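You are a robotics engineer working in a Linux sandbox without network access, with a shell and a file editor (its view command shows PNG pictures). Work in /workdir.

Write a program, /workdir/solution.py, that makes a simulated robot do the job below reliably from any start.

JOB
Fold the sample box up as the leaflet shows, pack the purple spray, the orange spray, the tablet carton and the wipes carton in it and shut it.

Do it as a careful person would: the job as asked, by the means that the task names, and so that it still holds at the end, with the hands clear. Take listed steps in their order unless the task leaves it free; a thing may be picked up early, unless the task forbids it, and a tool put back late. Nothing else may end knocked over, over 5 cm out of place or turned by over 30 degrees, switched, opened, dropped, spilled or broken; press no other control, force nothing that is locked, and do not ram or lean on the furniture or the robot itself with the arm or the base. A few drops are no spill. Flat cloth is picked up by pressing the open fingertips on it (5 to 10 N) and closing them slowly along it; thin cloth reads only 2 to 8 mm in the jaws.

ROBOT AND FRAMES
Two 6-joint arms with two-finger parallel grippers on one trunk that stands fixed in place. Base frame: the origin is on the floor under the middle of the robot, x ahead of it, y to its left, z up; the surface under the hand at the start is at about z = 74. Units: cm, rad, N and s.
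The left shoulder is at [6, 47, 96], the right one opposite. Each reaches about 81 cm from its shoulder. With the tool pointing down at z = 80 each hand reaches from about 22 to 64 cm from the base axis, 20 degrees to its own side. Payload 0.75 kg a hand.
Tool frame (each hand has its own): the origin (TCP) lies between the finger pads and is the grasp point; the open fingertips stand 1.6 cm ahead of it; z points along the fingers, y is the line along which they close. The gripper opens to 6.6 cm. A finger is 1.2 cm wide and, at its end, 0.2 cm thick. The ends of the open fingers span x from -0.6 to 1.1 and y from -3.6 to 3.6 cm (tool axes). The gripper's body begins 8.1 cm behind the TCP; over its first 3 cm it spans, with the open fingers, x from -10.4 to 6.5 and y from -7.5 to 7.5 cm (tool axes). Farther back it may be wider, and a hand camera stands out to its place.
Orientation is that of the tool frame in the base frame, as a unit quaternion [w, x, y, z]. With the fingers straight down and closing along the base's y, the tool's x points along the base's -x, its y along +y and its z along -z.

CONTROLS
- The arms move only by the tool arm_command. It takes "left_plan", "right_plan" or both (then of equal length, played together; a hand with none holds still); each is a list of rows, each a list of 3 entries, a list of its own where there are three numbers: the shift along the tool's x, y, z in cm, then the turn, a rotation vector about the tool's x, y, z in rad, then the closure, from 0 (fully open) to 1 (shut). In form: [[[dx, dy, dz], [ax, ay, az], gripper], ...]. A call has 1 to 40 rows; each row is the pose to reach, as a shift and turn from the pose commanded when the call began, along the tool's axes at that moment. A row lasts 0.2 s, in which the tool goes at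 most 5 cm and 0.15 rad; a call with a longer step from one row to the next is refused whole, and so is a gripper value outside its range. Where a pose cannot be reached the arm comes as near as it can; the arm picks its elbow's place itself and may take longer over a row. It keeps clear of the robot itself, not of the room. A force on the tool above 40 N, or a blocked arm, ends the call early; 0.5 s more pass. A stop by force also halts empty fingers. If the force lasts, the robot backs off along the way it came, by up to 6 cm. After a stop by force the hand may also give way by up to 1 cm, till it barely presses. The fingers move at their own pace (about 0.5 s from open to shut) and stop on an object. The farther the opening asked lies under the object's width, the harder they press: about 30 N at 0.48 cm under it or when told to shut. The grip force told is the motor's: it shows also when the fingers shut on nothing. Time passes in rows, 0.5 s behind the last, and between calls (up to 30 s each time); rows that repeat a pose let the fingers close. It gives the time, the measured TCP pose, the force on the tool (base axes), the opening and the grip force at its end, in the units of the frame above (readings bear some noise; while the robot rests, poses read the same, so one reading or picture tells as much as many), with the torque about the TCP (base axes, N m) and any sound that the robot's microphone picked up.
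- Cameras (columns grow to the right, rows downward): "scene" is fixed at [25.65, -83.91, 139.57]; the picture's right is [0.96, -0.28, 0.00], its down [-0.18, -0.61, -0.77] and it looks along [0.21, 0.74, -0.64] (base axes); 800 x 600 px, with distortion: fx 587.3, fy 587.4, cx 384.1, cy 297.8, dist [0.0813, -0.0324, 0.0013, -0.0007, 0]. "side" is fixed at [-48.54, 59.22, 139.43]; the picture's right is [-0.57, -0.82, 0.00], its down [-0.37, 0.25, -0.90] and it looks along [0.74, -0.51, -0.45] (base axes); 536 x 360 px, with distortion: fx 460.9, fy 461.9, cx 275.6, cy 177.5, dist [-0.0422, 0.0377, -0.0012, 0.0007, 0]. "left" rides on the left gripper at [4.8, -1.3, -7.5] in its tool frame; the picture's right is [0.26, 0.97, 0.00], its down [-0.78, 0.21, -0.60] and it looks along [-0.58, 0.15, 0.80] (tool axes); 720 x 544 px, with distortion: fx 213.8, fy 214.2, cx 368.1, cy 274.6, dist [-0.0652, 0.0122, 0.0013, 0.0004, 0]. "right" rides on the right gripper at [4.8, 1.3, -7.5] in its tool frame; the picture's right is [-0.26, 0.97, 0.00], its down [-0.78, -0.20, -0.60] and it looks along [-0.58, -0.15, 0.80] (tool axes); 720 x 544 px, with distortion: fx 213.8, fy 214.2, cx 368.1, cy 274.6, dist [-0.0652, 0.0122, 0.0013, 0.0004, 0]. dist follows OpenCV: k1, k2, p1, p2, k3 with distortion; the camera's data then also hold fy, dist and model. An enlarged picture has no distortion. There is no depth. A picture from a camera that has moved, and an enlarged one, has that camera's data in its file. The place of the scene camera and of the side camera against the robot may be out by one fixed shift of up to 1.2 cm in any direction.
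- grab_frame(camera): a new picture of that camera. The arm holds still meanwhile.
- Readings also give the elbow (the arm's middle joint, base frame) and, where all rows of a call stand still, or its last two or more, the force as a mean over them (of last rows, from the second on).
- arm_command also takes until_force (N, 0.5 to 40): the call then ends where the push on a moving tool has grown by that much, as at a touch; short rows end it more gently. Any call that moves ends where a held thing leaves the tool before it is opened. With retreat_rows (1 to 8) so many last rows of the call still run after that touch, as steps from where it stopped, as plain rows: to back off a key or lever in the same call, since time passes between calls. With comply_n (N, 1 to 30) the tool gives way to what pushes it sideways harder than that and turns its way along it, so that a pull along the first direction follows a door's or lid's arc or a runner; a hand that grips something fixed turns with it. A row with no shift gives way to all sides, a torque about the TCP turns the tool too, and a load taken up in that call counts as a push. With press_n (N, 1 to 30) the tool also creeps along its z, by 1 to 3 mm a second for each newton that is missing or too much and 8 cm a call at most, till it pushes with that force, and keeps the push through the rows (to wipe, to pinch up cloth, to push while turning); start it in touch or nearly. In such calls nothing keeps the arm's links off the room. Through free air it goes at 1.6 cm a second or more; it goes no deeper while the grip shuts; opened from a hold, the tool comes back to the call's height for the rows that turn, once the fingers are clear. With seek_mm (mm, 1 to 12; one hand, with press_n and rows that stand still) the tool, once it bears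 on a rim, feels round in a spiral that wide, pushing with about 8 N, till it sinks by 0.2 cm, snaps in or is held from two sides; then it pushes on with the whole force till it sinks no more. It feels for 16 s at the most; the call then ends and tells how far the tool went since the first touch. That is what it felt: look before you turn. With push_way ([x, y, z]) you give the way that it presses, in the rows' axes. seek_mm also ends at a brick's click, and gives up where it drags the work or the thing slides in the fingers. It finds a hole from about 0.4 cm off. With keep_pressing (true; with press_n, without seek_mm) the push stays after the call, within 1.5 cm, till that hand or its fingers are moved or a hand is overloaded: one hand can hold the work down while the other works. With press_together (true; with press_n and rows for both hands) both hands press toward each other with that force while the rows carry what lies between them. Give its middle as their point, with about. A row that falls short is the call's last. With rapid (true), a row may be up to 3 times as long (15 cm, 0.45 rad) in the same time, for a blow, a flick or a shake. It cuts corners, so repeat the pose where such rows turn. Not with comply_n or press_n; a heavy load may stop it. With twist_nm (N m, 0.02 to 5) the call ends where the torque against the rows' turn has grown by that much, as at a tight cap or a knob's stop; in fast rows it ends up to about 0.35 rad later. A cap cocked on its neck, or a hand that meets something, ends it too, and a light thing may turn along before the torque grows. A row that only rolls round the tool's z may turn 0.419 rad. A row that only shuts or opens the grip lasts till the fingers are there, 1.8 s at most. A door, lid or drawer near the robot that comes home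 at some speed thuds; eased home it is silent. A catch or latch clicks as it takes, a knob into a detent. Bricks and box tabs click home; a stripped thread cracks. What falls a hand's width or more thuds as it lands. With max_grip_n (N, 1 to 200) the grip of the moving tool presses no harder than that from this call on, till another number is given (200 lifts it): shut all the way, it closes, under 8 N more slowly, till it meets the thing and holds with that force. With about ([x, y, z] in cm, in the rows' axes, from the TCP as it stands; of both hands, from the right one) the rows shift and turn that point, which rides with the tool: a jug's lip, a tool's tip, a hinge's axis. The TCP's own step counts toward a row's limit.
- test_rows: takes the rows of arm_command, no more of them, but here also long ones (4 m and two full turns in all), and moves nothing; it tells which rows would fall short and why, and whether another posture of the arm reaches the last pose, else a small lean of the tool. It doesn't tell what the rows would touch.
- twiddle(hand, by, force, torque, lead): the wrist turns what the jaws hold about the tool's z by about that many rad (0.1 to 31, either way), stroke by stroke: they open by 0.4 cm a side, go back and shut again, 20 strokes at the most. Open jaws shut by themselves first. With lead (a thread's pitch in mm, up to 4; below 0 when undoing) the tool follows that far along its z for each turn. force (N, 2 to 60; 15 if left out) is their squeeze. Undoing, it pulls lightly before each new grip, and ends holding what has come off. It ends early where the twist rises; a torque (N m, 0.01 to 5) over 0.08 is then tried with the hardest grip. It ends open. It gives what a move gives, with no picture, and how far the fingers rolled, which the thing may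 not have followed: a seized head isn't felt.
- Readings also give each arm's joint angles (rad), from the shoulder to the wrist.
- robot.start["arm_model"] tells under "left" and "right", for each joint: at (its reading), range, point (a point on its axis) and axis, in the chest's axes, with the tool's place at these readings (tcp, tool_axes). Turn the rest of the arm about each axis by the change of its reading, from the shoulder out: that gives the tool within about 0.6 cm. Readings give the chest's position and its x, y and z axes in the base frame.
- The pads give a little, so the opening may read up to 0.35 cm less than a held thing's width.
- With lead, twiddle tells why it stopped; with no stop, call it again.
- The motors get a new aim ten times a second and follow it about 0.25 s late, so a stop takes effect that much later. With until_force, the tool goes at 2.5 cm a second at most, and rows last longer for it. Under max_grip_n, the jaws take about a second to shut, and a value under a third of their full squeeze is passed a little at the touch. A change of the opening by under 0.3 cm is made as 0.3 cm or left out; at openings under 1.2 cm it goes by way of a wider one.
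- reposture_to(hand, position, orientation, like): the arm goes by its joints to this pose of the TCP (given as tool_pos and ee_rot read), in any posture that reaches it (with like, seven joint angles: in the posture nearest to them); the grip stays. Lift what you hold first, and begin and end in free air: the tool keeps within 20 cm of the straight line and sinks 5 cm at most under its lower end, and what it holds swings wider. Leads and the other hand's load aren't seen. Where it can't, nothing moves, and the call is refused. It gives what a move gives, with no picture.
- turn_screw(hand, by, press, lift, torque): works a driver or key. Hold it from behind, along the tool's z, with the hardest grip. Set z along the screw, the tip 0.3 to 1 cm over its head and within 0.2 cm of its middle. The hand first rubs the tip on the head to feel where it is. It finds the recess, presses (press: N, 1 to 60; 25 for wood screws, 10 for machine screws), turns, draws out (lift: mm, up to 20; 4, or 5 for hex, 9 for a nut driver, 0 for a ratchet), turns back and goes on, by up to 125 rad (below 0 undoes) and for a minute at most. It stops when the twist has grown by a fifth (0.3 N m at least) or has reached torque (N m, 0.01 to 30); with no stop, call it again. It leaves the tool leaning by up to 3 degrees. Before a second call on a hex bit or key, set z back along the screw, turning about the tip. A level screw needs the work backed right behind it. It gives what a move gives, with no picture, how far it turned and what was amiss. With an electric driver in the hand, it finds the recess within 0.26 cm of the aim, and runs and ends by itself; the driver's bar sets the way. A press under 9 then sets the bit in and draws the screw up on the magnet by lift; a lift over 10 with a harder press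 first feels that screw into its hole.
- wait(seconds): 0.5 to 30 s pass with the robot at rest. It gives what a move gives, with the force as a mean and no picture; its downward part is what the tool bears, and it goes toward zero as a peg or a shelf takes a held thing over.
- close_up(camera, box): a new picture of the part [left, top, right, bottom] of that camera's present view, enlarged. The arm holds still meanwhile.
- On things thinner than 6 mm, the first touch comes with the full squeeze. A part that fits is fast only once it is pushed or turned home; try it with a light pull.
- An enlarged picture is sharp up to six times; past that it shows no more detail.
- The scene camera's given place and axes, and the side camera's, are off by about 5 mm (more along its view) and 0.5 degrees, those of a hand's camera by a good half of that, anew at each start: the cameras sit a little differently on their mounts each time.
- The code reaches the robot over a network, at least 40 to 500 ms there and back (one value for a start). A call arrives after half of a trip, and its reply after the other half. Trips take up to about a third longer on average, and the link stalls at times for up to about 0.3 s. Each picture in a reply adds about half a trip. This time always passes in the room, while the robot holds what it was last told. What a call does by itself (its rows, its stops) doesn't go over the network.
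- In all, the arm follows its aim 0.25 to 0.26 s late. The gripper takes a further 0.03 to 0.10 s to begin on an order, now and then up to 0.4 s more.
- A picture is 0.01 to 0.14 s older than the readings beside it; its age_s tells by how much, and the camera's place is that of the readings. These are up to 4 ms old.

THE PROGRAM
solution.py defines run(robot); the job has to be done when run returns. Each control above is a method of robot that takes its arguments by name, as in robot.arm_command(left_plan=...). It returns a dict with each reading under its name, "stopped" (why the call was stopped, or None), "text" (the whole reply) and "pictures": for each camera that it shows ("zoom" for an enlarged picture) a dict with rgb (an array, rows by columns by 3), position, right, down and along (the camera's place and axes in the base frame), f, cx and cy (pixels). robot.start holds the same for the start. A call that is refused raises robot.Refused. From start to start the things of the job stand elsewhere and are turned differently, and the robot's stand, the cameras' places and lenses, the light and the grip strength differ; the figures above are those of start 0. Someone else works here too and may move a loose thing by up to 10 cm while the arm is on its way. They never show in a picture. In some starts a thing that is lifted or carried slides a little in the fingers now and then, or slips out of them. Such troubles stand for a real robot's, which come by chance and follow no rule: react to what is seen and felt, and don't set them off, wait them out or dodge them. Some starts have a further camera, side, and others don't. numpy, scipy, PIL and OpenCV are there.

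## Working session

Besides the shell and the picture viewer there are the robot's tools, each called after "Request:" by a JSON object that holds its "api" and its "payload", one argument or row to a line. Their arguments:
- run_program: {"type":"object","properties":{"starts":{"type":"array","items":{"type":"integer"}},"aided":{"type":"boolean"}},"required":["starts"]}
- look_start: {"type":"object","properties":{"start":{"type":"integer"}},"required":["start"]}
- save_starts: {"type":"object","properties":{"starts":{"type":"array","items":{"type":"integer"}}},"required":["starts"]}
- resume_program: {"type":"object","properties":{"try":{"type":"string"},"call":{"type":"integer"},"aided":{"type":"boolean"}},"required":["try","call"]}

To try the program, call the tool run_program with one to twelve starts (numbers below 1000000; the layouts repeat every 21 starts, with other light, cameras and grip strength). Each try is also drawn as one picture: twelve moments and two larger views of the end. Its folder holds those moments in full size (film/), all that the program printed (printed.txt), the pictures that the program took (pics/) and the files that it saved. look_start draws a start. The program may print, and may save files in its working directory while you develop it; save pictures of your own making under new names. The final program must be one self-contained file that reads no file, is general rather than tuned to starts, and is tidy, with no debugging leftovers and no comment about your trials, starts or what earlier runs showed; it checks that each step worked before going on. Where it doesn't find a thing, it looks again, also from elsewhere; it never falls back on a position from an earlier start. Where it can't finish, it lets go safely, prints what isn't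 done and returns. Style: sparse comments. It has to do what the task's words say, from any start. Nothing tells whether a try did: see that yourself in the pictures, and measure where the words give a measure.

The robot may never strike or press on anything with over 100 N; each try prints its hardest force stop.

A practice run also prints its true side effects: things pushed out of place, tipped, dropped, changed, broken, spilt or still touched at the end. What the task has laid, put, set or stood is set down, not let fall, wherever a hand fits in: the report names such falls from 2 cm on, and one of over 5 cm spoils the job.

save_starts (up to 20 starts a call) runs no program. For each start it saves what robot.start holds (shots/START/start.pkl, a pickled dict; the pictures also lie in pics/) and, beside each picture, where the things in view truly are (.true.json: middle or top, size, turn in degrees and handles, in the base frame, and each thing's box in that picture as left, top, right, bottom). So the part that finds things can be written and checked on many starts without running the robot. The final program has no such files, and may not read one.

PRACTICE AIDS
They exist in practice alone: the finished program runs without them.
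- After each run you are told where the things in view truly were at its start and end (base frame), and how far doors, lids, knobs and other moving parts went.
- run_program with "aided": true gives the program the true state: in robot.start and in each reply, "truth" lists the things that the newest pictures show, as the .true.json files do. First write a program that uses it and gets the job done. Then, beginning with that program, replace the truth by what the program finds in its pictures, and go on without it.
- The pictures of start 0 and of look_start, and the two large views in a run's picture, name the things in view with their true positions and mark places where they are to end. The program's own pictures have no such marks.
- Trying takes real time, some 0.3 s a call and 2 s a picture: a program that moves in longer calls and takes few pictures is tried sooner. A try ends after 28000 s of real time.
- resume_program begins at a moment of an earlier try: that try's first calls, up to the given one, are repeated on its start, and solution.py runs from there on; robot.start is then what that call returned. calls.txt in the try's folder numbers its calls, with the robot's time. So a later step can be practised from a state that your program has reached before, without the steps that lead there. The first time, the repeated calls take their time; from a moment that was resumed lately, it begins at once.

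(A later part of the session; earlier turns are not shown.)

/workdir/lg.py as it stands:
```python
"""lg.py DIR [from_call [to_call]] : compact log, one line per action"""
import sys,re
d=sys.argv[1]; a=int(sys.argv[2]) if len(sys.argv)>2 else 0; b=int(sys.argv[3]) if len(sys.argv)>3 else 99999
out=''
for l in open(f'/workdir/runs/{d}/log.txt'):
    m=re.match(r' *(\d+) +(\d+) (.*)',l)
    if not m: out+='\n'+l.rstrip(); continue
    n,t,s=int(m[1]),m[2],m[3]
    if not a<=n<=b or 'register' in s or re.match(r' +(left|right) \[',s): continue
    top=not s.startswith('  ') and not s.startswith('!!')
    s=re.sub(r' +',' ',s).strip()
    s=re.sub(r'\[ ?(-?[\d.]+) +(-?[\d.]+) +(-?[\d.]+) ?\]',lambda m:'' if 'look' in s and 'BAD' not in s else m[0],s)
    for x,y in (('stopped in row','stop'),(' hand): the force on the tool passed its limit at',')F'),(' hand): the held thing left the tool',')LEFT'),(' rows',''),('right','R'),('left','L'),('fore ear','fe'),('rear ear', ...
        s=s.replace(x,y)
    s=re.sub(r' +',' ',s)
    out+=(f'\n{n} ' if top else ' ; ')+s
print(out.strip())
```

```bash
cd /workdir && python3 lg.py 122_start103 1450 | cut -c1-1100; cat src/k_pack.py
```

```text
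1458 pick L orange spray (Grip(spin180,lean-24,along0,width3.1),0) err -0.7,-0.3,-1 true 26.8,23.9,76.1,-89 tilt 90
1464 pick L orange spray (Grip(spin0,lean0,along0,width3.1),-10) err -0.6,-0.5,-0 true 26.8,23.9,76.1,-89 tilt 90 ; between True err -0.6,-0.6,-0 true 26.8,23.9,76.1,-89 tilt 90 ; mL0.20 [-0.03 0.08] ; gripped 2.85 17.8N [-0.37 0.29] err -0.2,-0.5,-0 true 26.4,23.9,76.3,-89 tilt 90 ; lk2 {'fe+': -5,'fe-': -5} (29.8,4.6,0)
1481 put [-1.52 -1.71 0.3 ] -0 cost 8.4 op 2.85 err 0.1,-0.3,-1 true 27.8,3.0,82.9,1 tilt 90 ; down -0.33 off [-0.1 0.18] [-0.06 0.14] op 2.85 err 0.2,-0.3,-1 true 27.7,3.0,75.8,1 tilt 90 ; check orange spray True [-1.92 -1.57 0.3 ] -2 err -0.2,-0.1,1 true 27.7,2.9,75.8,-2 tilt 90 ; check tablet carton False [29.72 13.15 0.3 ] 50 err -0.3,0.2,-2 true 59.2,17.9,75.1,53 tilt 0
1502 pick L tablet carton (Grip(spin270,lean-24,along0,width6.0),0) err -0.6,0.0,-0 true 59.2,17.9,75.1,53 tilt 0 ; between True err -0.6,-0.0,-1 true 59.2,17.9,75.1,53 tilt 0 ; mL-0.20 [ 0. -0.23] ; gripped 5.91 6.3N [ 0.14 -0.14] err -0.6,0.1,-0 true 59.2,17.8,75.2,53 tilt 0 ; lk2 {'fe+': -5,'fe-': -5} (29.8,4.6,0)
1519 put [3.53 3.55 0.3 ] -180 cost 0.0 op 5.91 err -0.7,-0.1,-0 true 33.7,8.0,81.6,-179 tilt 0 ; down 0.09 off [0.01 0.12] [-0.02 0.18] op 5.94 err -0.6,-0.3,-0 true 33.6,8.2,75.4,-179 tilt 0 ; check tablet carton True [3.69 4. 0.3 ] 1 err -0.4,0.1,0 true 33.6,8.2,75.4,-179 tilt 0 ; check wipes carton False [16.86 15.05 0.3 ] -15 err -0.6,0.0,2 true 46.8,19.5,75.0,164 tilt 0
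1540 pick L wipes carton (Grip(spin0,lean0,along0,width4.5),0) err -0.6,-0.1,-0 true 46.8,19.5,75.0,164 tilt 0 ; between True err -0.6,-0.1,-2 true 46.8,19.5,75.0,164 tilt 0 ; mL-0.24 [-0.14 -0.04] ; gripped 4.41 6.0N [-0.42 0.03] err -0.6,-0.0,-0 true 46.8,19.4,75.1,164 tilt 0 ; lk2 {'fe+': -6,'fe-': -6} (29.8,4.6,0)
1557 put [14.71 13.4 0.3 ] -1 cost 20.2 op 4.41 err -0.4,-0.4,0 true 44.4,18.4,81.8,-180 tilt 0 ; down -0.16 off [-0.08 0.15] [0.03 0.13] op 4.44 err -0.4,-0.4,-1 true 44.4,18.4,75.0,-179 tilt 0 ; check wipes carton False [14.59 13.66 0.3 ] 1 err -0.5,-0.1,0 true 44.4,18.4,75.0,-179 tilt 0
1577 pick L wipes carton (Grip(spin0,lean0,along0,width4.5),0) err -0.6,-0.1,-0 true 44.4,18.4,75.0,-179 tilt 0 ; between True err -0.5,-0.1,-0 true 44.4,18.4,75.0,-179 tilt 0 ; mL-0.34 [-0.22 0.04] ; gripped 4.44 5.5N [-0.36 0.03] err -0.6,-0.1,1 true 44.4,18.4,75.0,-180 tilt 0 ; lk2 {'fe+': -7,'fe-': -6} (29.8,4.6,0)
1594 put [14.73 13.41 0.3 ] -1 cost 20.2 op 4.44 err -0.8,-0.1,0 true 44.8,18.1,82.2,180 tilt 1 ; down -0.42 off [-0.01 0.07] [-0.08 0.13] op 4.44 err -0.5,-0.2,0 true 44.5,18.2,75.0,180 tilt 0 ; check wipes carton False [14.68 13.49 0.3 ] -1 err -0.6,-0.1,0 true 44.5,18.2,75.0,180 tilt 0
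1614 pick L wipes carton (Grip(spin0,lean0,along0,width4.5),0) err -0.6,-0.1,1 true 44.5,18.2,75.0,180 tilt 0 ; between True err -0.6,-0.1,0 true 44.5,18.2,75.0,180 tilt 0 ; mL-0.37 [-0.28 0.07] ; gripped 4.41 5.9N [-0.38 0.09] err -0.6,-0.2,1 true 44.5,18.3,75.0,180 tilt 0 ; lk2 {'fe+': -7,'fe-': -6} (29.8,4.6,0)
1631 put [14.78 13.34 0.3 ] -1 cost 20.2 op 4.41 err -0.6,-0.4,0 true 44.6,18.4,82.0,180 tilt 0 ; down -0.44 off [-0.06 0.24] [-0.09 0.27] op 4.41 err -0.5,-0.5,0 true 44.5,18.5,75.0,180 tilt 0 ; check wipes carton False [14.76 13.71 0.3 ] -0 err -0.5,-0.1,1 true 44.5,18.5,75.0,180 tilt 0
1651 pick L wipes carton (Grip(spin0,lean0,along0,width4.5),0) err -0.6,-0.1,0 true 44.5,18.5,75.0,180 tilt 0 ; between True err -0.6,-0.1,0 true 44.5,18.5,75.0,180 tilt 0 ; mL-0.29 [-0.03 0.09] ; gripped 4.44 5.5N [-0.21 0.1 ] err -0.6,-0.2,0 true 44.5,18.6,75.0,180 tilt 0 ; lk2 {'fe+': -7,'fe-': -6} (29.8,4.6,0)
1668 put [14.72 13.41 0.3 ] -1 cost 20.2 op 4.44 err -0.7,-0.2,0 true 44.7,18.2,81.8,-180 tilt 0 ; down -0.23 off [-0.07 0.19] [-0.05 0.22] op 4.44 err -0.6,-0.2,0 true 44.6,18.2,75.0,-180 tilt 0 ; check wipes carton False [14.78 13.57 0.3 ] -1 err -0.5,-0.0,0 true 44.6,18.2,75.0,-180 tilt 0
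1688 pick L wipes carton (Grip(spin0,lean0,along0,width4.5),0) err -0.6,-0.1,2 true 44.6,18.2,75.0,-180 tilt 0 ; between True err -0.6,-0.1,-1 true 44.6,18.2,75.0,-180 tilt 0 ; mL-0.35 [-0.24 -0.06] ; gripped 4.41 6.2N [-0.34 0.04] err -0.6,-0.2,2 true 44.6,18.3,75.1,-180 tilt 0 ; lk2 {'fe+': -7,'fe-': -6} (29.8,4.6,0)
1705 put [14.75 13.38 0.3 ] -1 cost 20.2 op 4.41 err -0.6,-0.2,1 true 44.6,18.2,82.0,179 tilt 1 ; down -0.52 off [-0.2 0.05] [-0.21 0.07] op 4.44 err -0.4,-0.2,1 true 44.4,18.2,75.0,179 tilt 0 ; check wipes carton False [14.57 13.56 0.3 ] -0 err -0.6,-0.0,2 true 44.4,18.2,75.0,179 tilt 0
1725 pick L wipes carton (Grip(spin0,lean0,along0,width4.5),0) err -0.6,-0.1,-0 true 44.4,18.2,75.0,179 tilt 0 ; between True err -0.6,-0.0,1 true 44.4,18.2,75.0,179 tilt 0 ; mL-0.37 [-0.21 0.12] ; gripped 4.41 7.0N [-0.33 0.11] err -0.5,-0.2,-0 true 44.3,18.3,75.1,179 tilt 0 ; lk2 {'fe+': -7,'fe-': -6} (29.8,4.6,0)
1742 put [14.74 13.36 0.3 ] -1 cost 20.2 op 4.41 err -0.6,-0.2,0 true 44.6,18.2,81.9,-180 tilt 1 ; down -0.42 off [-0.16 0.02] [-0.2 0.06] op 4.41 err -0.3,-0.2,0 true 44.3,18.2,75.0,-180 tilt 0 ; check wipes carton False [14.48 13.44 0.3 ] -0 err -0.6,-0.1,1 true 44.3,18.2,75.0,-180 tilt 0
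1762 pick L wipes carton (Grip(spin0,lean0,along0,width4.5),0) err -0.7,-0.1,0 true 44.3,18.2,75.0,-180 tilt 0 ; between True err -0.7,-0.0,1 true 44.3,18.2,75.0,-180 tilt 0 ; mL-0.26 [-0.07 0.14] ; gripped 4.41 6.6N [-0.29 -0.01] err -0.6,-0.2,0 true 44.2,18.3,75.0,-180 tilt 0 ; lk2 {'fe+': -6,'fe-': -6} (29.8,4.6,0)
1779 put [14.7 13.38 0.3 ] -1 cost 20.2 op 4.41 err -0.6,-0.2,0 true 44.6,18.2,81.7,180 tilt 0 ; down -0.21 off [-0.16 -0.1 ] [-0.19 -0.08] op 4.41 err -0.5,-0.1,0 true 44.5,18.1,75.0,-180 tilt 0 ; check wipes carton False [14.63 13.39 0.3 ] -0 err -0.6,-0.1,1 true 44.5,18.1,75.0,-180 tilt 0
1799 pick L wipes carton (Grip(spin0,lean0,along0,width4.5),0) err -0.6,-0.2,0 true 44.5,18.1,75.0,-180 tilt 0 ; between True err -0.6,-0.2,0 true 44.5,18.1,75.0,-180 tilt 0 ; mL-0.30 [-0.08 0.18] ; gripped 4.44 5.8N [-0.29 0.16] err -0.6,-0.3,0 true 44.5,18.2,75.1,180 tilt 0 ; lk2 {'fe+': -7,'fe-': -6} (29.8,4.6,0)
1816 put [14.72 13.4 0.3 ] -1 cost 20.2 op 4.44 err -0.6,-0.1,0 true 44.6,18.1,81.8,-180 tilt 1 ; down -0.40 off [-0.12 -0.03] [-0.22 0.06] op 4.44 err -0.4,-0.1,0 true 44.4,18.1,75.0,-180 tilt 0 ; !! the wipes carton is not packed; not done: packing it,shutting it
# ---------------------------------------------------------------- packing

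Grip = namedtuple('Grip', 'spin lean along width')
WALLS = ['floor'] + SIDES + FORE_EARS + REAR_EARS + FRONT_CHAIN
ROLLS = (0, 10, -10, 20, -20)
WIDER, STOPOVER, SLOT = 0.55, 20, (8.2, 7.3, 6.95)


class Packer(Worker):
    def __init__(self, eyes):
        super().__init__(eyes)
        self.held = None

    def within(self, item, across, back, front):
        X, Y, _ = self.plan.box.local(item.points()).T
        return np.abs(X).max() < across and Y.min() > -back and Y.max() < front

    def stowed(self, item):
        """Whether it lies in the box, clear of where the lid's wings and flap go."""
        return self.within(item, 8.8, 9.2, 6.6)

    def others(self, kind):
        return [item for item in [*self.plan.goods.values(), *self.plan.contents()] if item.kind != kind]

    def neighbours(self, kind):
        """Points of the other goods, in the box's frame."""
        return self.plan.box.local(np.vstack([NOTHING] + [item.points() for item in self.others(kind)]))

    def slots(self, kind):
        """(cost, item) for free places in the box: sprays across its back, cartons before them."""
        box, others = self.plan.box, self.others(kind)
        if Item(kind, 0, 0, 0).round:
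            places = [(2 * (y + 5.7) + 0.1 * abs(x), x, y, yaw)
                      for x, y, yaw in itertools.product((0, -1.6, 1.6), np.arange(-5.7, 3.5, 0.25), (0, 180))]
        else:
            xs = (-4.8, -3.7, 3.7, 4.8) + (0,) * (len(self.plan.packed) > 2)
            places = [(0.6 * abs(y - 3.4) + 0.4 * abs(abs(x) - 3.7), x, y, yaw)
                      for x, y, yaw in itertools.product(xs, np.arange(4.4, -5.5, -0.25), range(0, 360, 90))]
        slots = [(cost, Item(kind, *box.world((x, y, 0))[:2], box.yaw + yaw)) for cost, x, y, yaw in sorted(places)]
        return [(cost, item) for cost, item in slots
                if self.within(item, *SLOT) and not any(item.meets(one, 0.2) for one in others)]

    def stopovers(self, kind):
        """(cost, item) for free places on the table, from where a thing can be taken with a better grip."""
        box, rest = self.plan.box, np.vstack(list(self.eyes.rest.values()))
        taken = cKDTree(np.vstack([self.neighbours(kind), box.points(), box.local(rest)])[:, :2])
        return [(STOPOVER + 0.1 * abs(x - 42), Item(kind, x, y, yaw))
                for x, y in itertools.product((41, 44, 38, 47, 50, 53, 56), np.arange(-6, rest[:, 1].max(initial=15) - 3, 3))
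                if taken.query(box.local((x, y, 0))[:2])[0] > 6.5 for yaw in range(0, 360, 30)]

    def priced(self, cost, poses, around, least=0.05, **more):
        """An option for poses that are given in the room, if the fingers stay clear of the points around."""
        poses = [self.plan.box.local_pose(pose) for pose in poses]
        gap = hand_gap(poses[-1], around[np.linalg.norm(around - poses[-1].p, axis=1) < 18])
        return [Option(cost + 4 * max(0.55 - gap, 0), poses, [{}] * len(poses), WALLS, **more)] * bool(gap > least)

    def surroundings(self, kind):
        walls = self.plan.box.points(WALLS[1:])
        return np.vstack([self.neighbours(kind), walls])

    def best(self, hand, options, far=WORK_X):
        """(cost, option) for the cheapest of the options that the hand can do."""
        plan = self.plan
        for cost, option, poses in plan.ranked(hand, options, [plan.box], 0):
            if plan.clears_box(option) and all(plan.in_room(hand_corners(pose), far) for pose in plan.box.poses(poses)):
                return cost[0], option
        return np.inf, None

    def placing(self, hand, grip, slots, around):
        """(cost, option) for the best way to set down what is held with that grip."""
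        options, tried = [], {}
        for cost, item in slots:
            for roll in ROLLS if item.round else (0,):
                if tried.setdefault((item.yaw, roll), 0) < 9 and cosd(roll) * cosd(grip.lean) > cosd(51):
                    found = self.priced(cost + (roll / 20) ** 2, [item.grasp(grip, WIDER, roll)], around, args=item)
                    options += found
                    tried[item.yaw, roll] += len(found)
        return self.best(hand, options)

    @staticmethod
    def approach(item, grip, roll):
        """The pose from which the thing is looked at and the one, with open fingers, in which it is taken."""
        pose = item.grasp(grip, 2.2, roll)
        return [lifted(shifted(pose, -pose.R[:, 2] * 8), TABLE + 6), pose]

    def picking(self, item):
        """The hand, and the option for it, with which a thing is best taken and then set down."""
        around, slots, found = self.surroundings(item.kind), self.slots(item.kind), []
        far = max(WORK_X, item.points()[:, 0].max() + 1.5)
        spins, shifts = ((0, 180), (0,)) if item.round else (range(0, 360, 90), (0, -1.2, 1.2))
        for hand, spin, lean, along in itertools.product(HANDS, spins, LEANS + (46, -46, 50, -50), shifts):
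            grip, options = Grip(spin, lean, along, item.kind.size[spin % 180 == 0]), []
            for roll in ROLLS:
                cost = ((lean / 35) ** 2 + 8 * (abs(lean) > 46) + abs(along) / 2 + 5 * (grip.width > 5)
                        + roll ** 2 / (10 if item.round else 40))
                options += self.priced(cost, self.approach(item, grip, roll), around, args=(grip, roll))
            cost, option = self.best(hand, options, far)
            found += [(cost, hand, option)] * bool(option)
        best = (np.inf, None, None)
        for cost, hand, option in sorted(found, key=lambda entry: entry[0]):
            if cost < best[0]:
                more = self.placing(hand, option.args[0], slots, around)[0]
                if more == np.inf and cost + STOPOVER < best[0]:
                    more = self.placing(hand, option.args[0], self.stopovers(item.kind), around)[0]
                best = min(best, (cost + more, hand, option), key=lambda entry: entry[0])
        return best[1:]

    def drawing(self, arm, item):
        """Joint readings that put the shut fingertips on a far carton, and the slant of a pull that won't tip it."""
        out, around = unit((item.origin - arm.base) * [1, 1, 0]), self.plan.box.world(self.neighbours(item.kind))
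        height, found = item.kind.size[2], []
        pulls = {slant: -about(UP, slant) @ out for slant in (0, 40, -40, 60, -60, 70, -70)}
        pulls = {slant: way for slant, way in pulls.items() if not slant or min(item.y, 14) < item.y + 6 * way[1] < 27}

        def inside(offset):
            return (np.divide(item.kind.size[:2], 2) - np.abs(offset @ about(UP, item.yaw))[:2]).min()

        for along, spin, lean in itertools.product(np.arange(-2.8, 0.7, 0.1), range(0, 360, 90), np.arange(30, 56, 0.5)):
            R = about(np.cross(out, UP), lean) @ about(UP, spin) @ frame(-UP, out)
            pose = tip_pose(item.origin + UP * (height - CARD) + out * along, R, 0.0)
            q = arm.solve(pose.p, pose.R)
            if (arm.slack(q) > 0.012 and inside(out * along) > 0.3 and hand_gap(pose, around) > 0.4
                    and (HOUSING_POINTS @ R[2]).min() + pose.p[2] > TABLE + 1):
                cost = abs(q[5]) / 20 - 6 * min(arm.slack(q), 0.06) - q[2] / 2
                found += [(cost - 2 * min(inside(out * along + way * 0.8 * height), 0.6) - cosd(slant), slant, tuple(q))
                          for slant, way in pulls.items()]
        if item.round or not found:
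            raise Trouble(f'no hand can take the {item.kind.name}')
        return np.array(min(found)[2]), min(found)[1]

    def draw_near(self, item, hand=HANDS[0]):
        """Slide a carton that is too far off to be taken under the fingertips; the elbow stands still meanwhile."""
        plan, arm = self.plan, self.body.arm[hand]
        start, slant = self.drawing(arm, item)

        def joints(drawn, height):
            q = start + drawn * np.array([arm.sign[0] * -sind(slant) / 72, 0, 0, 0, cosd(slant) / 14, 0])
            for _ in range(4):
                p, R = arm.place(q)
                q[1] += ((finger_corners(0) @ R[2]).min() + p[2] - TABLE - item.kind.size[2] - height) / 72
            return q

        ready = Pose(*arm.place(np.r_[start[0], 0.75, 1.35, start[3], 0.55, start[5]]), 0.0)
        self.chosen = (hand, ready.R)
        plan.make_way(hand, ready)
        plan.travel(hand, ready)
        for _ in range(2):
            plan.by_turns(hand, joints(0.7, 5), 0.0)
            item = spot([self.eyes.view(hand)], item.kind) or item
            start, slant = self.drawing(arm, item)
            note(f'draw {np.degrees(start)} {slant}', item=item) #DEBUG
        plan.by_turns(hand, joints(0.4, 3), 0.0)
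        self.body.rezero(hand)
        keys = [(0, height, 0) for height in (2, 1, 0.4)] + [(0, 0, 3)] * 3 + [(drawn, 0, 5) for drawn in np.arange(0.4, 6.1, 0.4)]
        self.body.move({hand: [Pose(*arm.place(joints(*key)), 0.0, -UP * force) for *key, force in keys]})
        note(f'  drawn {self.too_high(hand):.2f} {self.astray(hand)} {self.body.reply["left_force"]}') #DEBUG
        self.body.move({hand: [Pose(*arm.place(joints(6, height)), 0.0) for height in (1, 3, 5, 7)]})
        plan.by_turns(hand, arm.solve(ready.p, ready.R), OPEN)
        arm.trail = []

    @staticmethod
    def near(item, seen, distance):
        """seen, turned like item, if it is as good as the same."""
        if seen:
            turned = wrap(seen.yaw - item.yaw, 360 if item.round else 180)
            if np.hypot(seen.x - item.x, seen.y - item.y) < distance and abs(turned) < 14:
                return seen._replace(yaw=item.yaw + turned)

    def pick(self, kind):
        plan, go, local = self.plan, self.plan.go, self.plan.box.local_pose
        seen = self.eyes.locate(kind, HANDS[0])
        for _ in range(4):
            item = plan.goods[kind] = seen
            hand, option = self.picking(item)
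            if not option:
                return self.draw_near(item)
            self.chosen = (hand, option.poses[0].R)
            plan.park(other(hand))
            plan.come_over(hand, option.poses[0])
            go(hand, option.poses[:1], 3.0)
            seen = spot([self.eyes.view(hand)], kind)
            note(f'pick {hand} {kind.name} {option.args}', item=seen or item) #DEBUG
            if item := self.near(item, seen, 1.5):
                break
            seen = seen or self.eyes.locate(kind, hand)
        else:
            raise Trouble(f'the {kind.name} does not stay where it is')
        grip, roll = option.args
        above, pose = map(local, self.approach(item, grip, roll))
        self.body.arm[hand].trail = []
        go(hand, [above, shifted(pose, -pose.R[:, 2] * 2.5), pose], 1.5)
        seen = spot([self.eyes.view(hand)], kind)
        note(f'  between {bool(seen)}', item=seen or item) #DEBUG
        if not self.near(item, seen, 1.2):
            raise Stopped(f'the {kind.name} is not between the fingers')
        self.feel(hand, [shifted(pose, UP * (CARD - hand_corners(pose)[:, 2].min()))])
        go(hand, [pose] * 2 + [pose._replace(w=0.0)] * 6, max_grip_n=kind.squeeze)
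        note(f'  gripped {self.body.opening(hand)} {self.body.squeeze(hand)}N {self.astray(hand)[:2]}', item=item) #DEBUG
        if not self.has(hand, grip):
            go(hand, [pose] * 3)
            raise Stopped(f'the {kind.name} is not in the grip')
        taken, grip = self.body.pose(hand), grip._replace(along=grip.along + self.astray(hand) @ about(UP, item.yaw + grip.spin)[:, 0])
        self.held, self.body.load[hand] = (hand, grip, kind), (item.points() - taken.p) @ taken.R
        del plan.goods[kind]
        go(hand, [shifted(pose, UP * 1.5)], 0.7)
        self.body.arm[hand].trail = []

    def has(self, hand, grip):
        return -0.8 < self.body.opening(hand) - grip.width < 0.45

    def forget_load(self):
        self.held, self.body.load = None, {}

    def put(self, in_box=True):
        plan, (hand, grip, kind) = self.plan, self.held
        around = self.surroundings(kind)
        option = self.placing(hand, grip, self.slots(kind) * in_box, around)[1] or self.placing(hand, grip, self.stopovers(kind), around)[1]
        if not option:
            raise Trouble(f'there is no place for the {kind.name}')
        pose, self.chosen = option.poses[0], (hand, option.poses[0].R)
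        # a carton is pushed back against the sprays, to leave room for the lid's flap
        back = max(plan.box.local(option.args.points())[:, 1].max() - 5.4, 0) * self.within(option.args, *SLOT)
        plan.come_over(hand, pose)
        self.see(hand)
        plan.come_over(hand, pose)
        if not self.has(hand, grip):
            return
        note(f'put {plan.box.local(option.args.origin)} {wrap(option.args.yaw - plan.box.yaw):.0f} cost {option.cost:.1f} op {self.body.opening(hand)}', item=option.args) #DEBUG
        self.come_down(hand, pose)
        pose = shifted(pose, -EY * back)
        plan.go(hand, [shifted(pose, UP * 0.5)], step=0.4)
        off = self.astray(hand) @ plan.box.R
        pose = shifted(pose, -np.clip(off, -0.7, 0.7) * (np.abs(off) > 0.3))
        plan.go(hand, [shifted(pose, UP * 0.3), pose, pose._replace(push=-UP * 4)], step=0.4)
        note(f'  down {self.too_high(hand):.2f} off {off[:2]} {(self.astray(hand) @ plan.box.R)[:2]} op {self.body.opening(hand)}', item=option.args) #DEBUG
        if self.too_high(hand) > 1.5:
            raise Stopped(f'the {kind.name} has come down on something')
        self.forget_load()
        pose = pose._replace(w=min(self.body.opening(hand) + WIDER + 0.15, OPEN))
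        self.body.arm[hand].want = self.body.arm[hand].want._replace(w=pose.w)
        plan.go(hand, [pose._replace(push=-UP * 2)] * 4 + [pose, shifted(pose, UP * 3)], step=0.8)
        plan.go(hand, [lifted(pose, 9.0)._replace(w=OPEN)], 3.0, max_grip_n=200)
        self.body.arm[hand].trail = []

    def check(self, kind, hand):
        """Look where a thing lies; tells whether it is packed."""
        plan, item = self.plan, self.eyes.locate(kind, hand)
        plan.packed.pop(kind, None)
        plan.goods.pop(kind, None)
        if self.stowed(item):
            plan.packed[kind] = plan.box.local(item.origin), item.yaw - plan.box.yaw
        else:
            plan.goods[kind] = item
        note(f'  check {kind.name} {self.stowed(item)} {self.plan.box.local(item.origin)} {wrap(item.yaw - self.plan.box.yaw):.0f}', item=item) #DEBUG
        return kind in plan.packed

    def pack_one(self, kind):
        self.plan.failed, fallen = [], False
        for _ in range(16):
            if self.held and not self.has(*self.held[:2]):
                print(f'the {kind.name} has slipped out of the fingers')
                self.forget_load()
                self.get_clear(self.chosen[0])
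                fallen = True
            elif self.held:
                self.attempt(self.put)
            elif self.check(kind, self.chosen[0]) and not fallen:
                return
            else:
                fallen = False
                self.attempt(self.place_box)
                self.attempt(self.pick, kind)
        raise Trouble(f'the {kind.name} is not packed')

    def pack(self):
        for kind in KINDS * 2:
            self.pack_one(kind)
```

View /workdir/runs/122_start103/film.png

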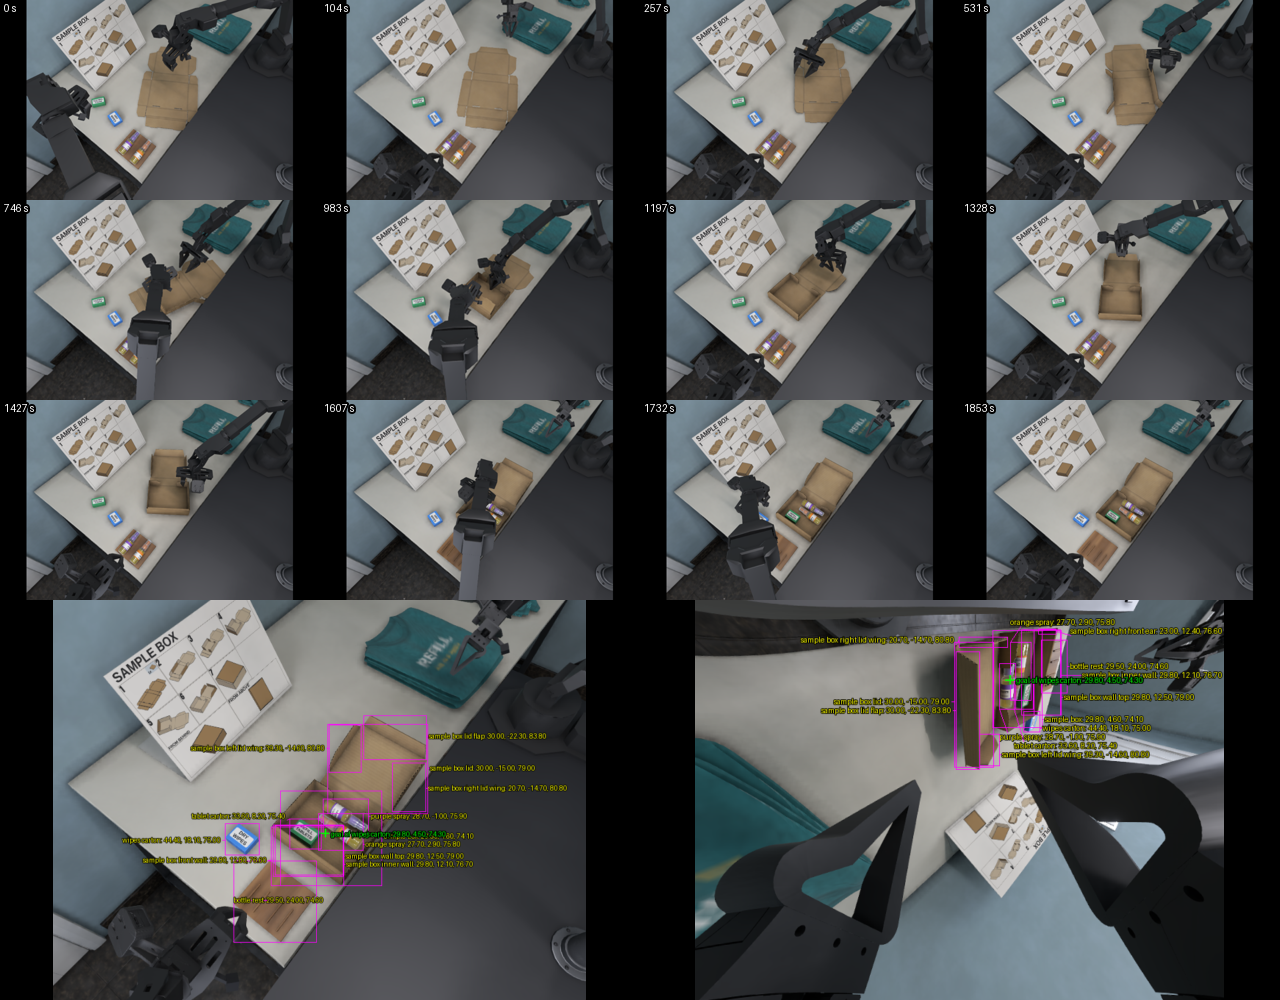

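```bash
cd /workdir && python3 lg.py 122_start103 1330 1458 | cut -c1-900; head -3 runs/122_start103/log.txt; cat lib.sh; cat src/f_plan.py src/e_goods.py | head -330
```

```text
; lk1 {'fe+': -5} (34.1,-4.0,35)
1340 straighten R s- ; eased (33.8,-4.3,35) s+89 s-89 w+87 w-91 ; lk2 {'fe+': -5} (33.8,-4.3,35) s-89 ; lk2 {'fe+': -5,'fe-': -4} (33.8,-4.3,35)
1367 lift R ('-',1,78,24) ; mL-0.16 [0.08 0.17] ; top op 0.24 (33.8,-4.3,34) back0 lid1 re+89 re-88 w+87 w-90 ; lk2 {'fe+': -5,'fe-': -5} (33.8,-4.2,35) back24 lid-1 ; check purple spray False [16.02 22.73 0.3 ] -122 err -0.3,-0.4,3 true 33.6,24.0,76.1,270 tilt 90 ; lk1 {'fe+': -4,'fe-': -5} (33.8,-4.2,35) ; lk1 {'fe-': -5} (29.8,4.6,0)
1411 drag L to (29.4,4.8,0) (29.8,4.6,0) s+89 s-89
1420 pick L purple spray (Grip(spin0,lean0,along0,width3.1),0) err -0.5,-0.5,0 true 33.6,24.0,76.1,270 tilt 90 ; between True err -0.4,-0.7,1 true 33.6,24.0,76.1,270 tilt 90 ; mL0.21 [-0.05 -0.03] ; gripped 2.94 17.2N [-0.38 0.21] err -0.1,-0.4,0 true 33.2,23.9,76.2,-90 tilt 90 ; lk2 {'fe+': -4,'fe-': -5} (29.8,4.6,0)
1437 put [-1.63 -5.56 0.3 ] -180 cost 0.2 op 2.94 err -0.8,-0.1,-0 true 28.7,-1.1,82.7,181 tilt 90 ; down -0.25 off [0.06 0.24] [0.09 0.2 ] op 2.94 err -0.9,-0.3,-0 true 28.8,-0.9,75.8,181 tilt 90 ; check purple spray True [-1.49 -5.55 0.3 ] -179 err -0.7,-0.2,-0 true 28.7,-1.0,75.9,182 tilt 90 ; check orange spray False [-1.8 13.12 0.3 ] 18 err 0.8,-6.4,107 true 26.8,23.9,76.1,-89 tilt 90
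1458 pick L orange spray (Grip(spin180,lean-24,along0,width3.1),0) err -0.7,-0.3,-1 true 26.8,23.9,76.1,-89 tilt 90
   0    0 home (34.8,-7.1,31)  | (35.3,-6.8,31) 
   1    0    register 757 1.00
   5    4    register 744 0.99
#!/bin/bash
cd /workdir; cat src/[a-z]_*.py exp/truth_eyes.py > tmp/lib.py; echo "def note(*a,**k): pass" >> tmp/lib.py
# ---------------------------------------------------------------- choosing and reaching a way to work

Option = namedtuple('Option', 'cost poses folds touches pin args team held', defaults=([], None, None, None, None))
Choice = namedtuple('Choice', 'hand option hold place')
PLATFORM_X, PLATFORM_TOP = 18.5, 88.5
WORK_X, WORK_Y = 58.0, -44.0
LEANS = (0, 12, -12, 24, -24, 34, -34, 42, -42)
DOWN = frame(-UP, EY)
NOTHING = np.zeros((0, 3))


def other(hand):
    return HANDS[hand == 'left']


def attitudes(leans):
    """(lean, orientation) of a hand that points down, leaning and spun every way."""
    return [(lean, about([cosd(heading), sind(heading), 0], lean) @ about(UP, spin) @ DOWN) for lean in leans
            for heading in range(0, 360 if lean else 1, 45) for spin in range(0, 360, 45)]


def hand_corners(pose):
    return np.vstack([finger_corners(pose.w), HOUSING_POINTS]) @ pose.R.T + pose.p


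def shifted(pose, by):
    return pose._replace(p=pose.p + by, push=(0, 0, 0))


def lifted(pose, height, load=NOTHING):
    """The pose raised till no part of the hand is lower than height, nor its load much lower."""
    lowest = min(hand_corners(pose)[:, 2].min(), (load @ pose.R[2]).min(initial=99) + pose.p[2] + 0.9)
    return shifted(pose, UP * max(0.0, height - lowest))


def hand_gap(pose, points):
    return min(housing_gap(pose, points), finger_gap(pose, points))


def standing(point, R, w=0.0):
    """The pose whose fingertips just stand on point."""
    pose = Pose(point - R @ [TIP_X, 0, TIP_Z], R, w)
    return shifted(pose, UP * (point[2] - (finger_corners(w) @ R[2]).min() - pose.p[2]))


class Planner:
    """Picks the hands, their leans and, if need be, a better place for the box; takes the hands there."""

    def __init__(self, body):
        self.body = body
        self.box = self.home = self.table_edge = None
        self.goods, self.packed, self.things, self.platform = {}, {}, NOTHING, PLATFORM_X
        self.caution, self.failed, self.barred, self.nudge = 0.0, [], [], dict.fromkeys(HANDS, 0.0)

    def contents(self):
        """The goods that are packed; their places are kept in the box's frame, so that they go where it goes."""
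        return [Item(kind, *self.box.world(place)[:2], self.box.yaw + yaw) for kind, (place, yaw) in self.packed.items()]

    def clear_height(self):
        return 7.8 if self.body.load else max(self.box.top, 4.0) + 2.5

    def hover(self, pose):
        return lifted(pose, self.clear_height())

    def clears_box(self, option):
        others = [n for n in PANELS if n not in option.touches]
        steps = list(zip(option.poses, option.folds))
        for pose, folds in (steps[0], steps[-1]):
            steps += [(blend(pose, self.hover(pose), f), folds) for f in (0.25, 0.5, 0.75)]
        for pose, folds in steps:
            box = self.box.folded(folds)
            raised = box.points(others)
            if ((HOUSING_POINTS @ pose.R[2]).min() + pose.p[2] < 1.3 or housing_gap(pose, box.points()) < 0.8
                    or finger_gap(pose, raised[raised[:, 2] > 0.5]) < 0.3):
                return False
        return True

    def in_room(self, points, far=WORK_X):
        """Whether the points stay over the near part of the table or over ground that the blank has covered."""
        X, Y, height = self.home.local(points).T
        x, y = points[:, 0] - 0.4 * height, points[:, 1] + 1.3 * height
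        return (((x < far) & (y > WORK_Y)) | ((X - 0.4 * height < 15.5) & (Y + 1.3 * height > -33.5) & (y > WORK_Y - 4))).all()

    def clears_room(self, poses):
        return all(self.in_room(hand_corners(pose)) and hand_gap(pose, self.things) > 0.5 for pose in poses)

    def peak(self, hand, poses):
        """The greatest force that will be read on the way through the poses."""
        arm = self.body.arm[hand]
        q = arm.solve(np.array([a.p for a in poses]), np.array([a.R for a in poses]))
        return arm.reading(q[1:], np.clip(np.diff(q, axis=0) / 0.002, -1, 1), np.array([a.push for a in poses[1:]])).max()

    def strain(self, hand, poses, origins, turns):
        """For each place of the box, how near the arm comes to its stops and to a stop by force (inf: beyond)."""
        arm = self.body.arm[hand]
        p, push = [np.array([getattr(a, part) for a in poses], float) @ turns.transpose(0, 2, 1) for part in ('p', 'push')]
        q = arm.solve(p + origins[:, None], turns[:, None] @ np.array([a.R for a in poses]))
        slack, steps = arm.slack(q).min(1), np.diff(q, axis=1)
        cost, fit = np.full(len(q), np.inf), (slack > 0.06) & (np.abs(steps) < 2.0).all((1, 2))
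        if fit.any():
            q, push, ways = q[fit], push[fit], np.clip(steps[fit] / 0.015, -1, 1)
            lesser = np.minimum(np.abs(push[:, :-1]), np.abs(push[:, 1:])) * np.sign(push[:, 1:])
            peak = np.hstack([arm.reading(q[:, :-1], ways, lesser), arm.reading(q[:, 1:], ways, push[:, 1:]),
                              arm.reading(q[:, [0, -1]], np.array([0, 1, -1, 0, 0.5, 0]), 0)]).max(1)
            cost[fit] = ((np.maximum(0.25 - slack[fit], 0) * 6) ** 2 + (np.maximum(peak + self.caution - 28, 0) / 4) ** 3
                         + np.where(peak < 40, 0, np.inf))
        return cost

    def places(self, shift):
        """Places for the box on ground that it has covered or toward the robot; it can be turned by a raised wall."""
        box, found = self.box, []
        outline = box.points()
        outline = np.vstack([outline[ConvexHull(outline[:, :2]).vertices], outline[::12]])
        yaws = [yaw for yaw in np.arange(shift[2] - 36, 37, 12) if self.raised_walls() and 5 < abs(yaw - box.yaw) < 42]
        for x, y, yaw in itertools.product(np.arange(shift[0] - 14, 13, 2), np.arange(shift[1] - 12, 13, 3), [box.yaw] + yaws):
            there = Box(box.x + x, box.y + y, yaw, box.angles)
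            points = there.world(outline)
            if any(np.linalg.norm(there.origin - a.origin) + abs(yaw - a.yaw) / 4 < 3.5 for a in self.barred):
                continue
            if ((x or y or yaw != box.yaw) and there.x > self.table_edge + 5 and points[:, 0].min() > 12
                    and points[:, 1].max() < max(self.home.y + 20, 12) and self.in_room(points)
                    and (not len(self.things) or cKDTree(self.things[:, :2]).query(points[:, :2])[0].min() > 1.5)):
                found.append(there)
        return found

    def raised_walls(self):
        return [mark for mark in '+-' if self.box.angles['side' + mark] > 66]

    def ranked(self, hand, options, places, toll):
        """(cost for each place of the box, option, its poses from hover to hover) of those in reach, the cheapest first."""
        origins, turns = np.array([box.origin for box in places]), np.array([box.R for box in places])
        found = []
        for option in options:
            poses = [self.hover(option.poses[0]), *option.poses, self.hover(option.poses[-1])]
            cost = option.cost + toll + self.strain(hand, poses, origins, turns)
            cost += 3 * sum(hand == who and np.trace(R.T @ poses[0].R) > 2.97 for who, R in self.failed)
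            if option.pin is not None:
                cost[turns[:, 0] @ option.pin + origins[:, 0] < self.table_edge + 0.6] = np.inf
            if np.isfinite(cost.min()):
                corners = np.vstack([hand_corners(pose) for pose in poses])
                low = corners[corners[:, 2] < PLATFORM_TOP - TABLE]
                cost[(low @ turns[:, 0].T).min(0, initial=99) + origins[:, 0] < self.platform] = np.inf
            if np.isfinite(cost.min()):
                found.append((cost, option, poses))
        return sorted(found, key=lambda entry: entry[0].min())

    def choose(self, options, hands=HANDS, holds=None, may_shift=True, besides=()):
        """The best way to do one of the options, with the other hand at one of the holds if any are given.

        It counts for a place of the box if the left hand can also do one of each list of options besides.
        """
        verdicts = {}
        cost, choice = self.search(options, hands, holds, [self.box], verdicts, besides=besides)
        for shift in itertools.product((0, 1), (0, 1.5), (0, 6)):
            if cost > 2.5 + len(self.packed) and may_shift:
                choice = self.search(options, hands, holds, self.places(shift), verdicts, cost, besides)[1] or choice
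            if choice:
                return choice
        raise Trouble('no hand can get there')

    def search(self, options, hands, holds, places, verdicts, best=np.inf, besides=()):
        if not places:
            return best, None
        toll = np.array([0 if box is self.box else 2 + 0.1 * np.linalg.norm(box.origin - self.box.origin)
                         + 0.02 * abs(box.yaw - self.box.yaw) for box in places])
        for others in besides:
            toll = np.min([toll + 20] + [cost for cost, *_ in self.ranked('left', others, places, toll)], axis=0)
        pairs = []
        for hand in hands:
            work = self.ranked(hand, options, places, toll)
            rest = self.ranked(other(hand), holds, places, 0) if holds is not None and work else [(0 * toll, None, [])]
            costs = np.array([b[0] for b in rest]).reshape(-1, len(places))
            pairs += [(least, hand, a, b) for a in work for b, least in zip(rest, (a[0] + costs).min(1)) if least < best]

        def usable(option):
            if id(option) not in verdicts:
                verdicts[id(option)] = option is None or self.clears_box(option)
            return verdicts[id(option)]

        choice, patience = None, 4000
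        for least, hand, (cost, option, poses), (more, hold, held) in sorted(pairs, key=lambda pair: pair[0]):
            if least >= best or not patience:
                break
            if hold and hold.team != option.team or not (usable(option) and usable(hold)):
                continue
            patience -= 1
            if hold and any(hands_gap(a, b) < 2.0 for b in held[:2] for a in poses[:option.held][::-1]):
                continue
            cost = cost + more
            for k in np.argsort(cost)[:30]:
                if cost[k] < best and self.clears_room(places[k].poses(poses + held)):
                    best, choice = cost[k], Choice(hand, option, hold, places[k])
        return best, choice

    def go(self, hand, poses, step=2.0, **options):
        """Move through poses that are given in the box's frame."""
        self.body.move({hand: [a._replace(p=a.p + UP * self.nudge[hand]) for a in self.box.poses(poses)]}, step, **options)

    def route(self, hand, goal):
        """A way to a pose in free air, by the joints and over the box; a load is turned last, once it is clear of the table's edge."""
        arm = self.body.arm[hand]
        height = TABLE + (self.clear_height() if self.box else 15.0) - 0.3
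        load = self.body.load.get(hand, NOTHING)
        start = lifted(self.body.pose(hand), height, load)
        a, b = arm.solve(start.p, start.R), arm.solve(goal.p, goal.R)
        if min(arm.slack(a), arm.slack(b)) < 0:
            raise Trouble(f'the {hand} arm cannot get over the box')
        corners = [a, np.r_[b[:5], a[5]], b] if len(load) and abs(b - a)[5] > 0.3 else [a, b]
        joints = np.vstack([np.linspace(one, two, int(np.abs(two - one).max() / 0.24) + 2)[1:] for one, two in zip(corners, corners[1:])])
        return [start] + [lifted(Pose(*arm.place(q), w), height, load)
                          for q, w in zip(joints[:-1], np.linspace(start.w, goal.w, len(joints) + 1)[1:])] + [goal]

    def travel(self, hand, goal):
        arm, self.nudge[hand] = self.body.arm[hand], 0.0
        for tries_left in (2, 1, 0):
            self.body.rezero(hand)
            try:
                return self.body.move({hand: self.route(hand, goal)}, step=3.8, swing=0.125)
            except Stopped as why:
                if not tries_left or 'passed its limit' not in str(why):
                    raise
                print(why) #DEBUG
                self.draw_in(hand)
            finally:
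                arm.trail = []

    def by_turns(self, hand, goal, w):
        """Go to those joint readings with the elbow and the rest taking turns, since their friction adds up in a stretched arm."""
        arm, elbow = self.body.arm[hand], np.arange(6) == 2
        order = (elbow, ~elbow) if goal[2] < arm.q[2] else (~elbow, elbow)
        for stage, joints in itertools.product(np.linspace(arm.q, goal, int(abs(goal - arm.q)[2] / 0.27) + 2)[1:], order):
            self.body.rezero(hand)
            self.body.move({hand: [Pose(*arm.place(q), w) for q in np.linspace(arm.q, np.where(joints, stage, arm.q), 9)[1:]]}, 3.8)

    def draw_in(self, hand):
        arm = self.body.arm[hand]
        self.by_turns(hand, arm.q + [0, -0.22, 0.26, 0, 0, 0], self.body.opening(hand))

    def park(self, hand):
        """Take the hand aside, with its camera on the work."""
        side = self.body.arm[hand].side
        goal = Pose(np.array([26.0, 36.0 * side, 97.0]), about(EY, -16) @ about(EX, -42 * side) @ DOWN)
        if np.linalg.norm(self.body.pose(hand).p - goal.p) > 3:
            self.travel(hand, goal)

    def make_way(self, hand, goal):
        there = self.body.pose(other(hand))
        if min(hands_gap(a, there) for a in self.route(hand, goal)) < 2.0:
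            self.park(other(hand))

    def come_over(self, hand, pose):
        """Bring the hand over a pose that is given in the box's frame; the other one makes way if need be."""
        goal = self.box.poses([self.hover(pose)])[0]
        self.make_way(hand, goal)
        self.travel(hand, goal)


# ---------------------------------------------------------------- the goods

Kind = namedtuple('Kind', 'name colour size grasp squeeze')
KINDS = [Kind('purple spray', 'purple', (11.6, 3.1, 3.1), -2.2, 18), Kind('orange spray', 'orange', (11.6, 3.1, 3.1), -2.2, 18),
         Kind('tablet carton', 'green', (6.0, 4.0, 2.2), 0.0, 8), Kind('wipes carton', 'blue', (6.0, 4.5, 2.0), 0.0, 8)]
# log(red / green) and log(blue / green)
PALETTE = {'white': (0, 0), 'card': (0.18, -0.22), 'wall': (-0.17, 0.08), 'teal': (-0.6, 0.04), 'yellow': (0.04, -0.4),
           'orange': (0.4, -0.48), 'purple': (0.1, 0.28), 'green': (-0.36, -0.2), 'blue': (-0.34, 0.34), 'salmon': (0.21, -0.1)}
SHADE = {name: index + 1 for index, name in enumerate(PALETTE)}
BLURRED = [('blue', 'wall'), ('green', 'wall'), ('green', 'teal'), ('orange', 'yellow'), ('yellow', 'orange'), ('white', 'wall'),
           ('salmon', 'card'), ('salmon', 'white')]
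WORTH = np.pad([[(1.5 if drawn == seen else 0 if (drawn, seen) in BLURRED else -0.6) * (0.4 if drawn == 'white' else 1)
                 for seen in PALETTE] for drawn in PALETTE], (1, 0))


def rod(start, end, radius, count=2):
    return np.array([(x, radius * cosd(a), 1.55 + radius * sind(a)) for x in np.linspace(start, end, count) for a in range(0, 360, 30)])


@functools.cache
def parts_of(kind):
    """(corners, shade) of the convex parts that show; x runs along the thing from its middle, z up from its underside."""
    length, width, height = kind.size
    if width == height:
        cuts, shades = (-5.7, -3.8, -3.55, -1.5, -0.6, 0.35), ('yellow', kind.colour, 'white', kind.colour, 'yellow')
        return [(rod(a, b, 1.3 if shade == 'yellow' else 1.5), SHADE[shade]) for a, b, shade in zip(cuts, cuts[1:], shades)] + [
            (rod(1.2, 5.4, 0.8), SHADE['purple' if kind.colour == 'purple' else 'salmon'])]
    return [(block((-length / 2, length / 2), (-width / 2, width / 2), (0, height)), SHADE[kind.colour]),
            (block((-2.5, 2.5), (-0.35 * width, 0.35 * width), (height,)), SHADE['white'])]


@functools.cache
def cloud_of(kind):
    length, width, height = kind.size
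    if width == height:
        return np.vstack([rod(-5.8, 0.6, 1.55, 10), rod(1.2, 5.8, 1.05, 7)])
    return block(np.linspace(-length, length, 11) / 2, np.linspace(-width, width, 8) / 2, (0, height / 2, height))


class Item(namedtuple('Item', 'kind x y yaw')):
    """One of the goods where it lies: on the table, the rest or the box's floor, which are all within 3 mm of BASE."""
    BASE = TABLE + CARD

    @property
    def round(self):
        return self.kind.size[1] == self.kind.size[2]

    @property
    def origin(self):
        return np.array([self.x, self.y, self.BASE])

    def world(self, points):
        return np.asarray(points) @ about(UP, self.yaw).T + self.origin

    def points(self):
        return self.world(cloud_of(self.kind))

    def ground(self):
        """The item and, under a spray, its part of the rest."""
        return np.vstack([self.points(), self.world(block(range(-6, 7), (-3.3, -2, 2, 3.3)[:4 * self.round], (0.3,)).reshape(-1, 3))])

    def meets(self, item, margin):
        outlines = [((a.x, a.y), np.add(a.kind.size[:2], margin).tolist(), a.yaw) for a in (self, item)]
        return cv2.rotatedRectangleIntersection(*outlines)[0] > 0

    def grasp(self, grip, wider, roll=0):
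        """The pose that takes it with that grip, rolled about its middle."""
        middle = UP * self.kind.size[2] / 2
        pose = standing(np.array([grip.along, 0, 0.85]), about(EY, grip.lean) @ DOWN, min(grip.width + wider, OPEN))
        R = about(UP, self.yaw + grip.spin) @ about(EX, roll)
        return Pose(self.world(middle + EX * self.kind.grasp) + R @ (pose.p - middle), R @ pose.R, pose.w)
```

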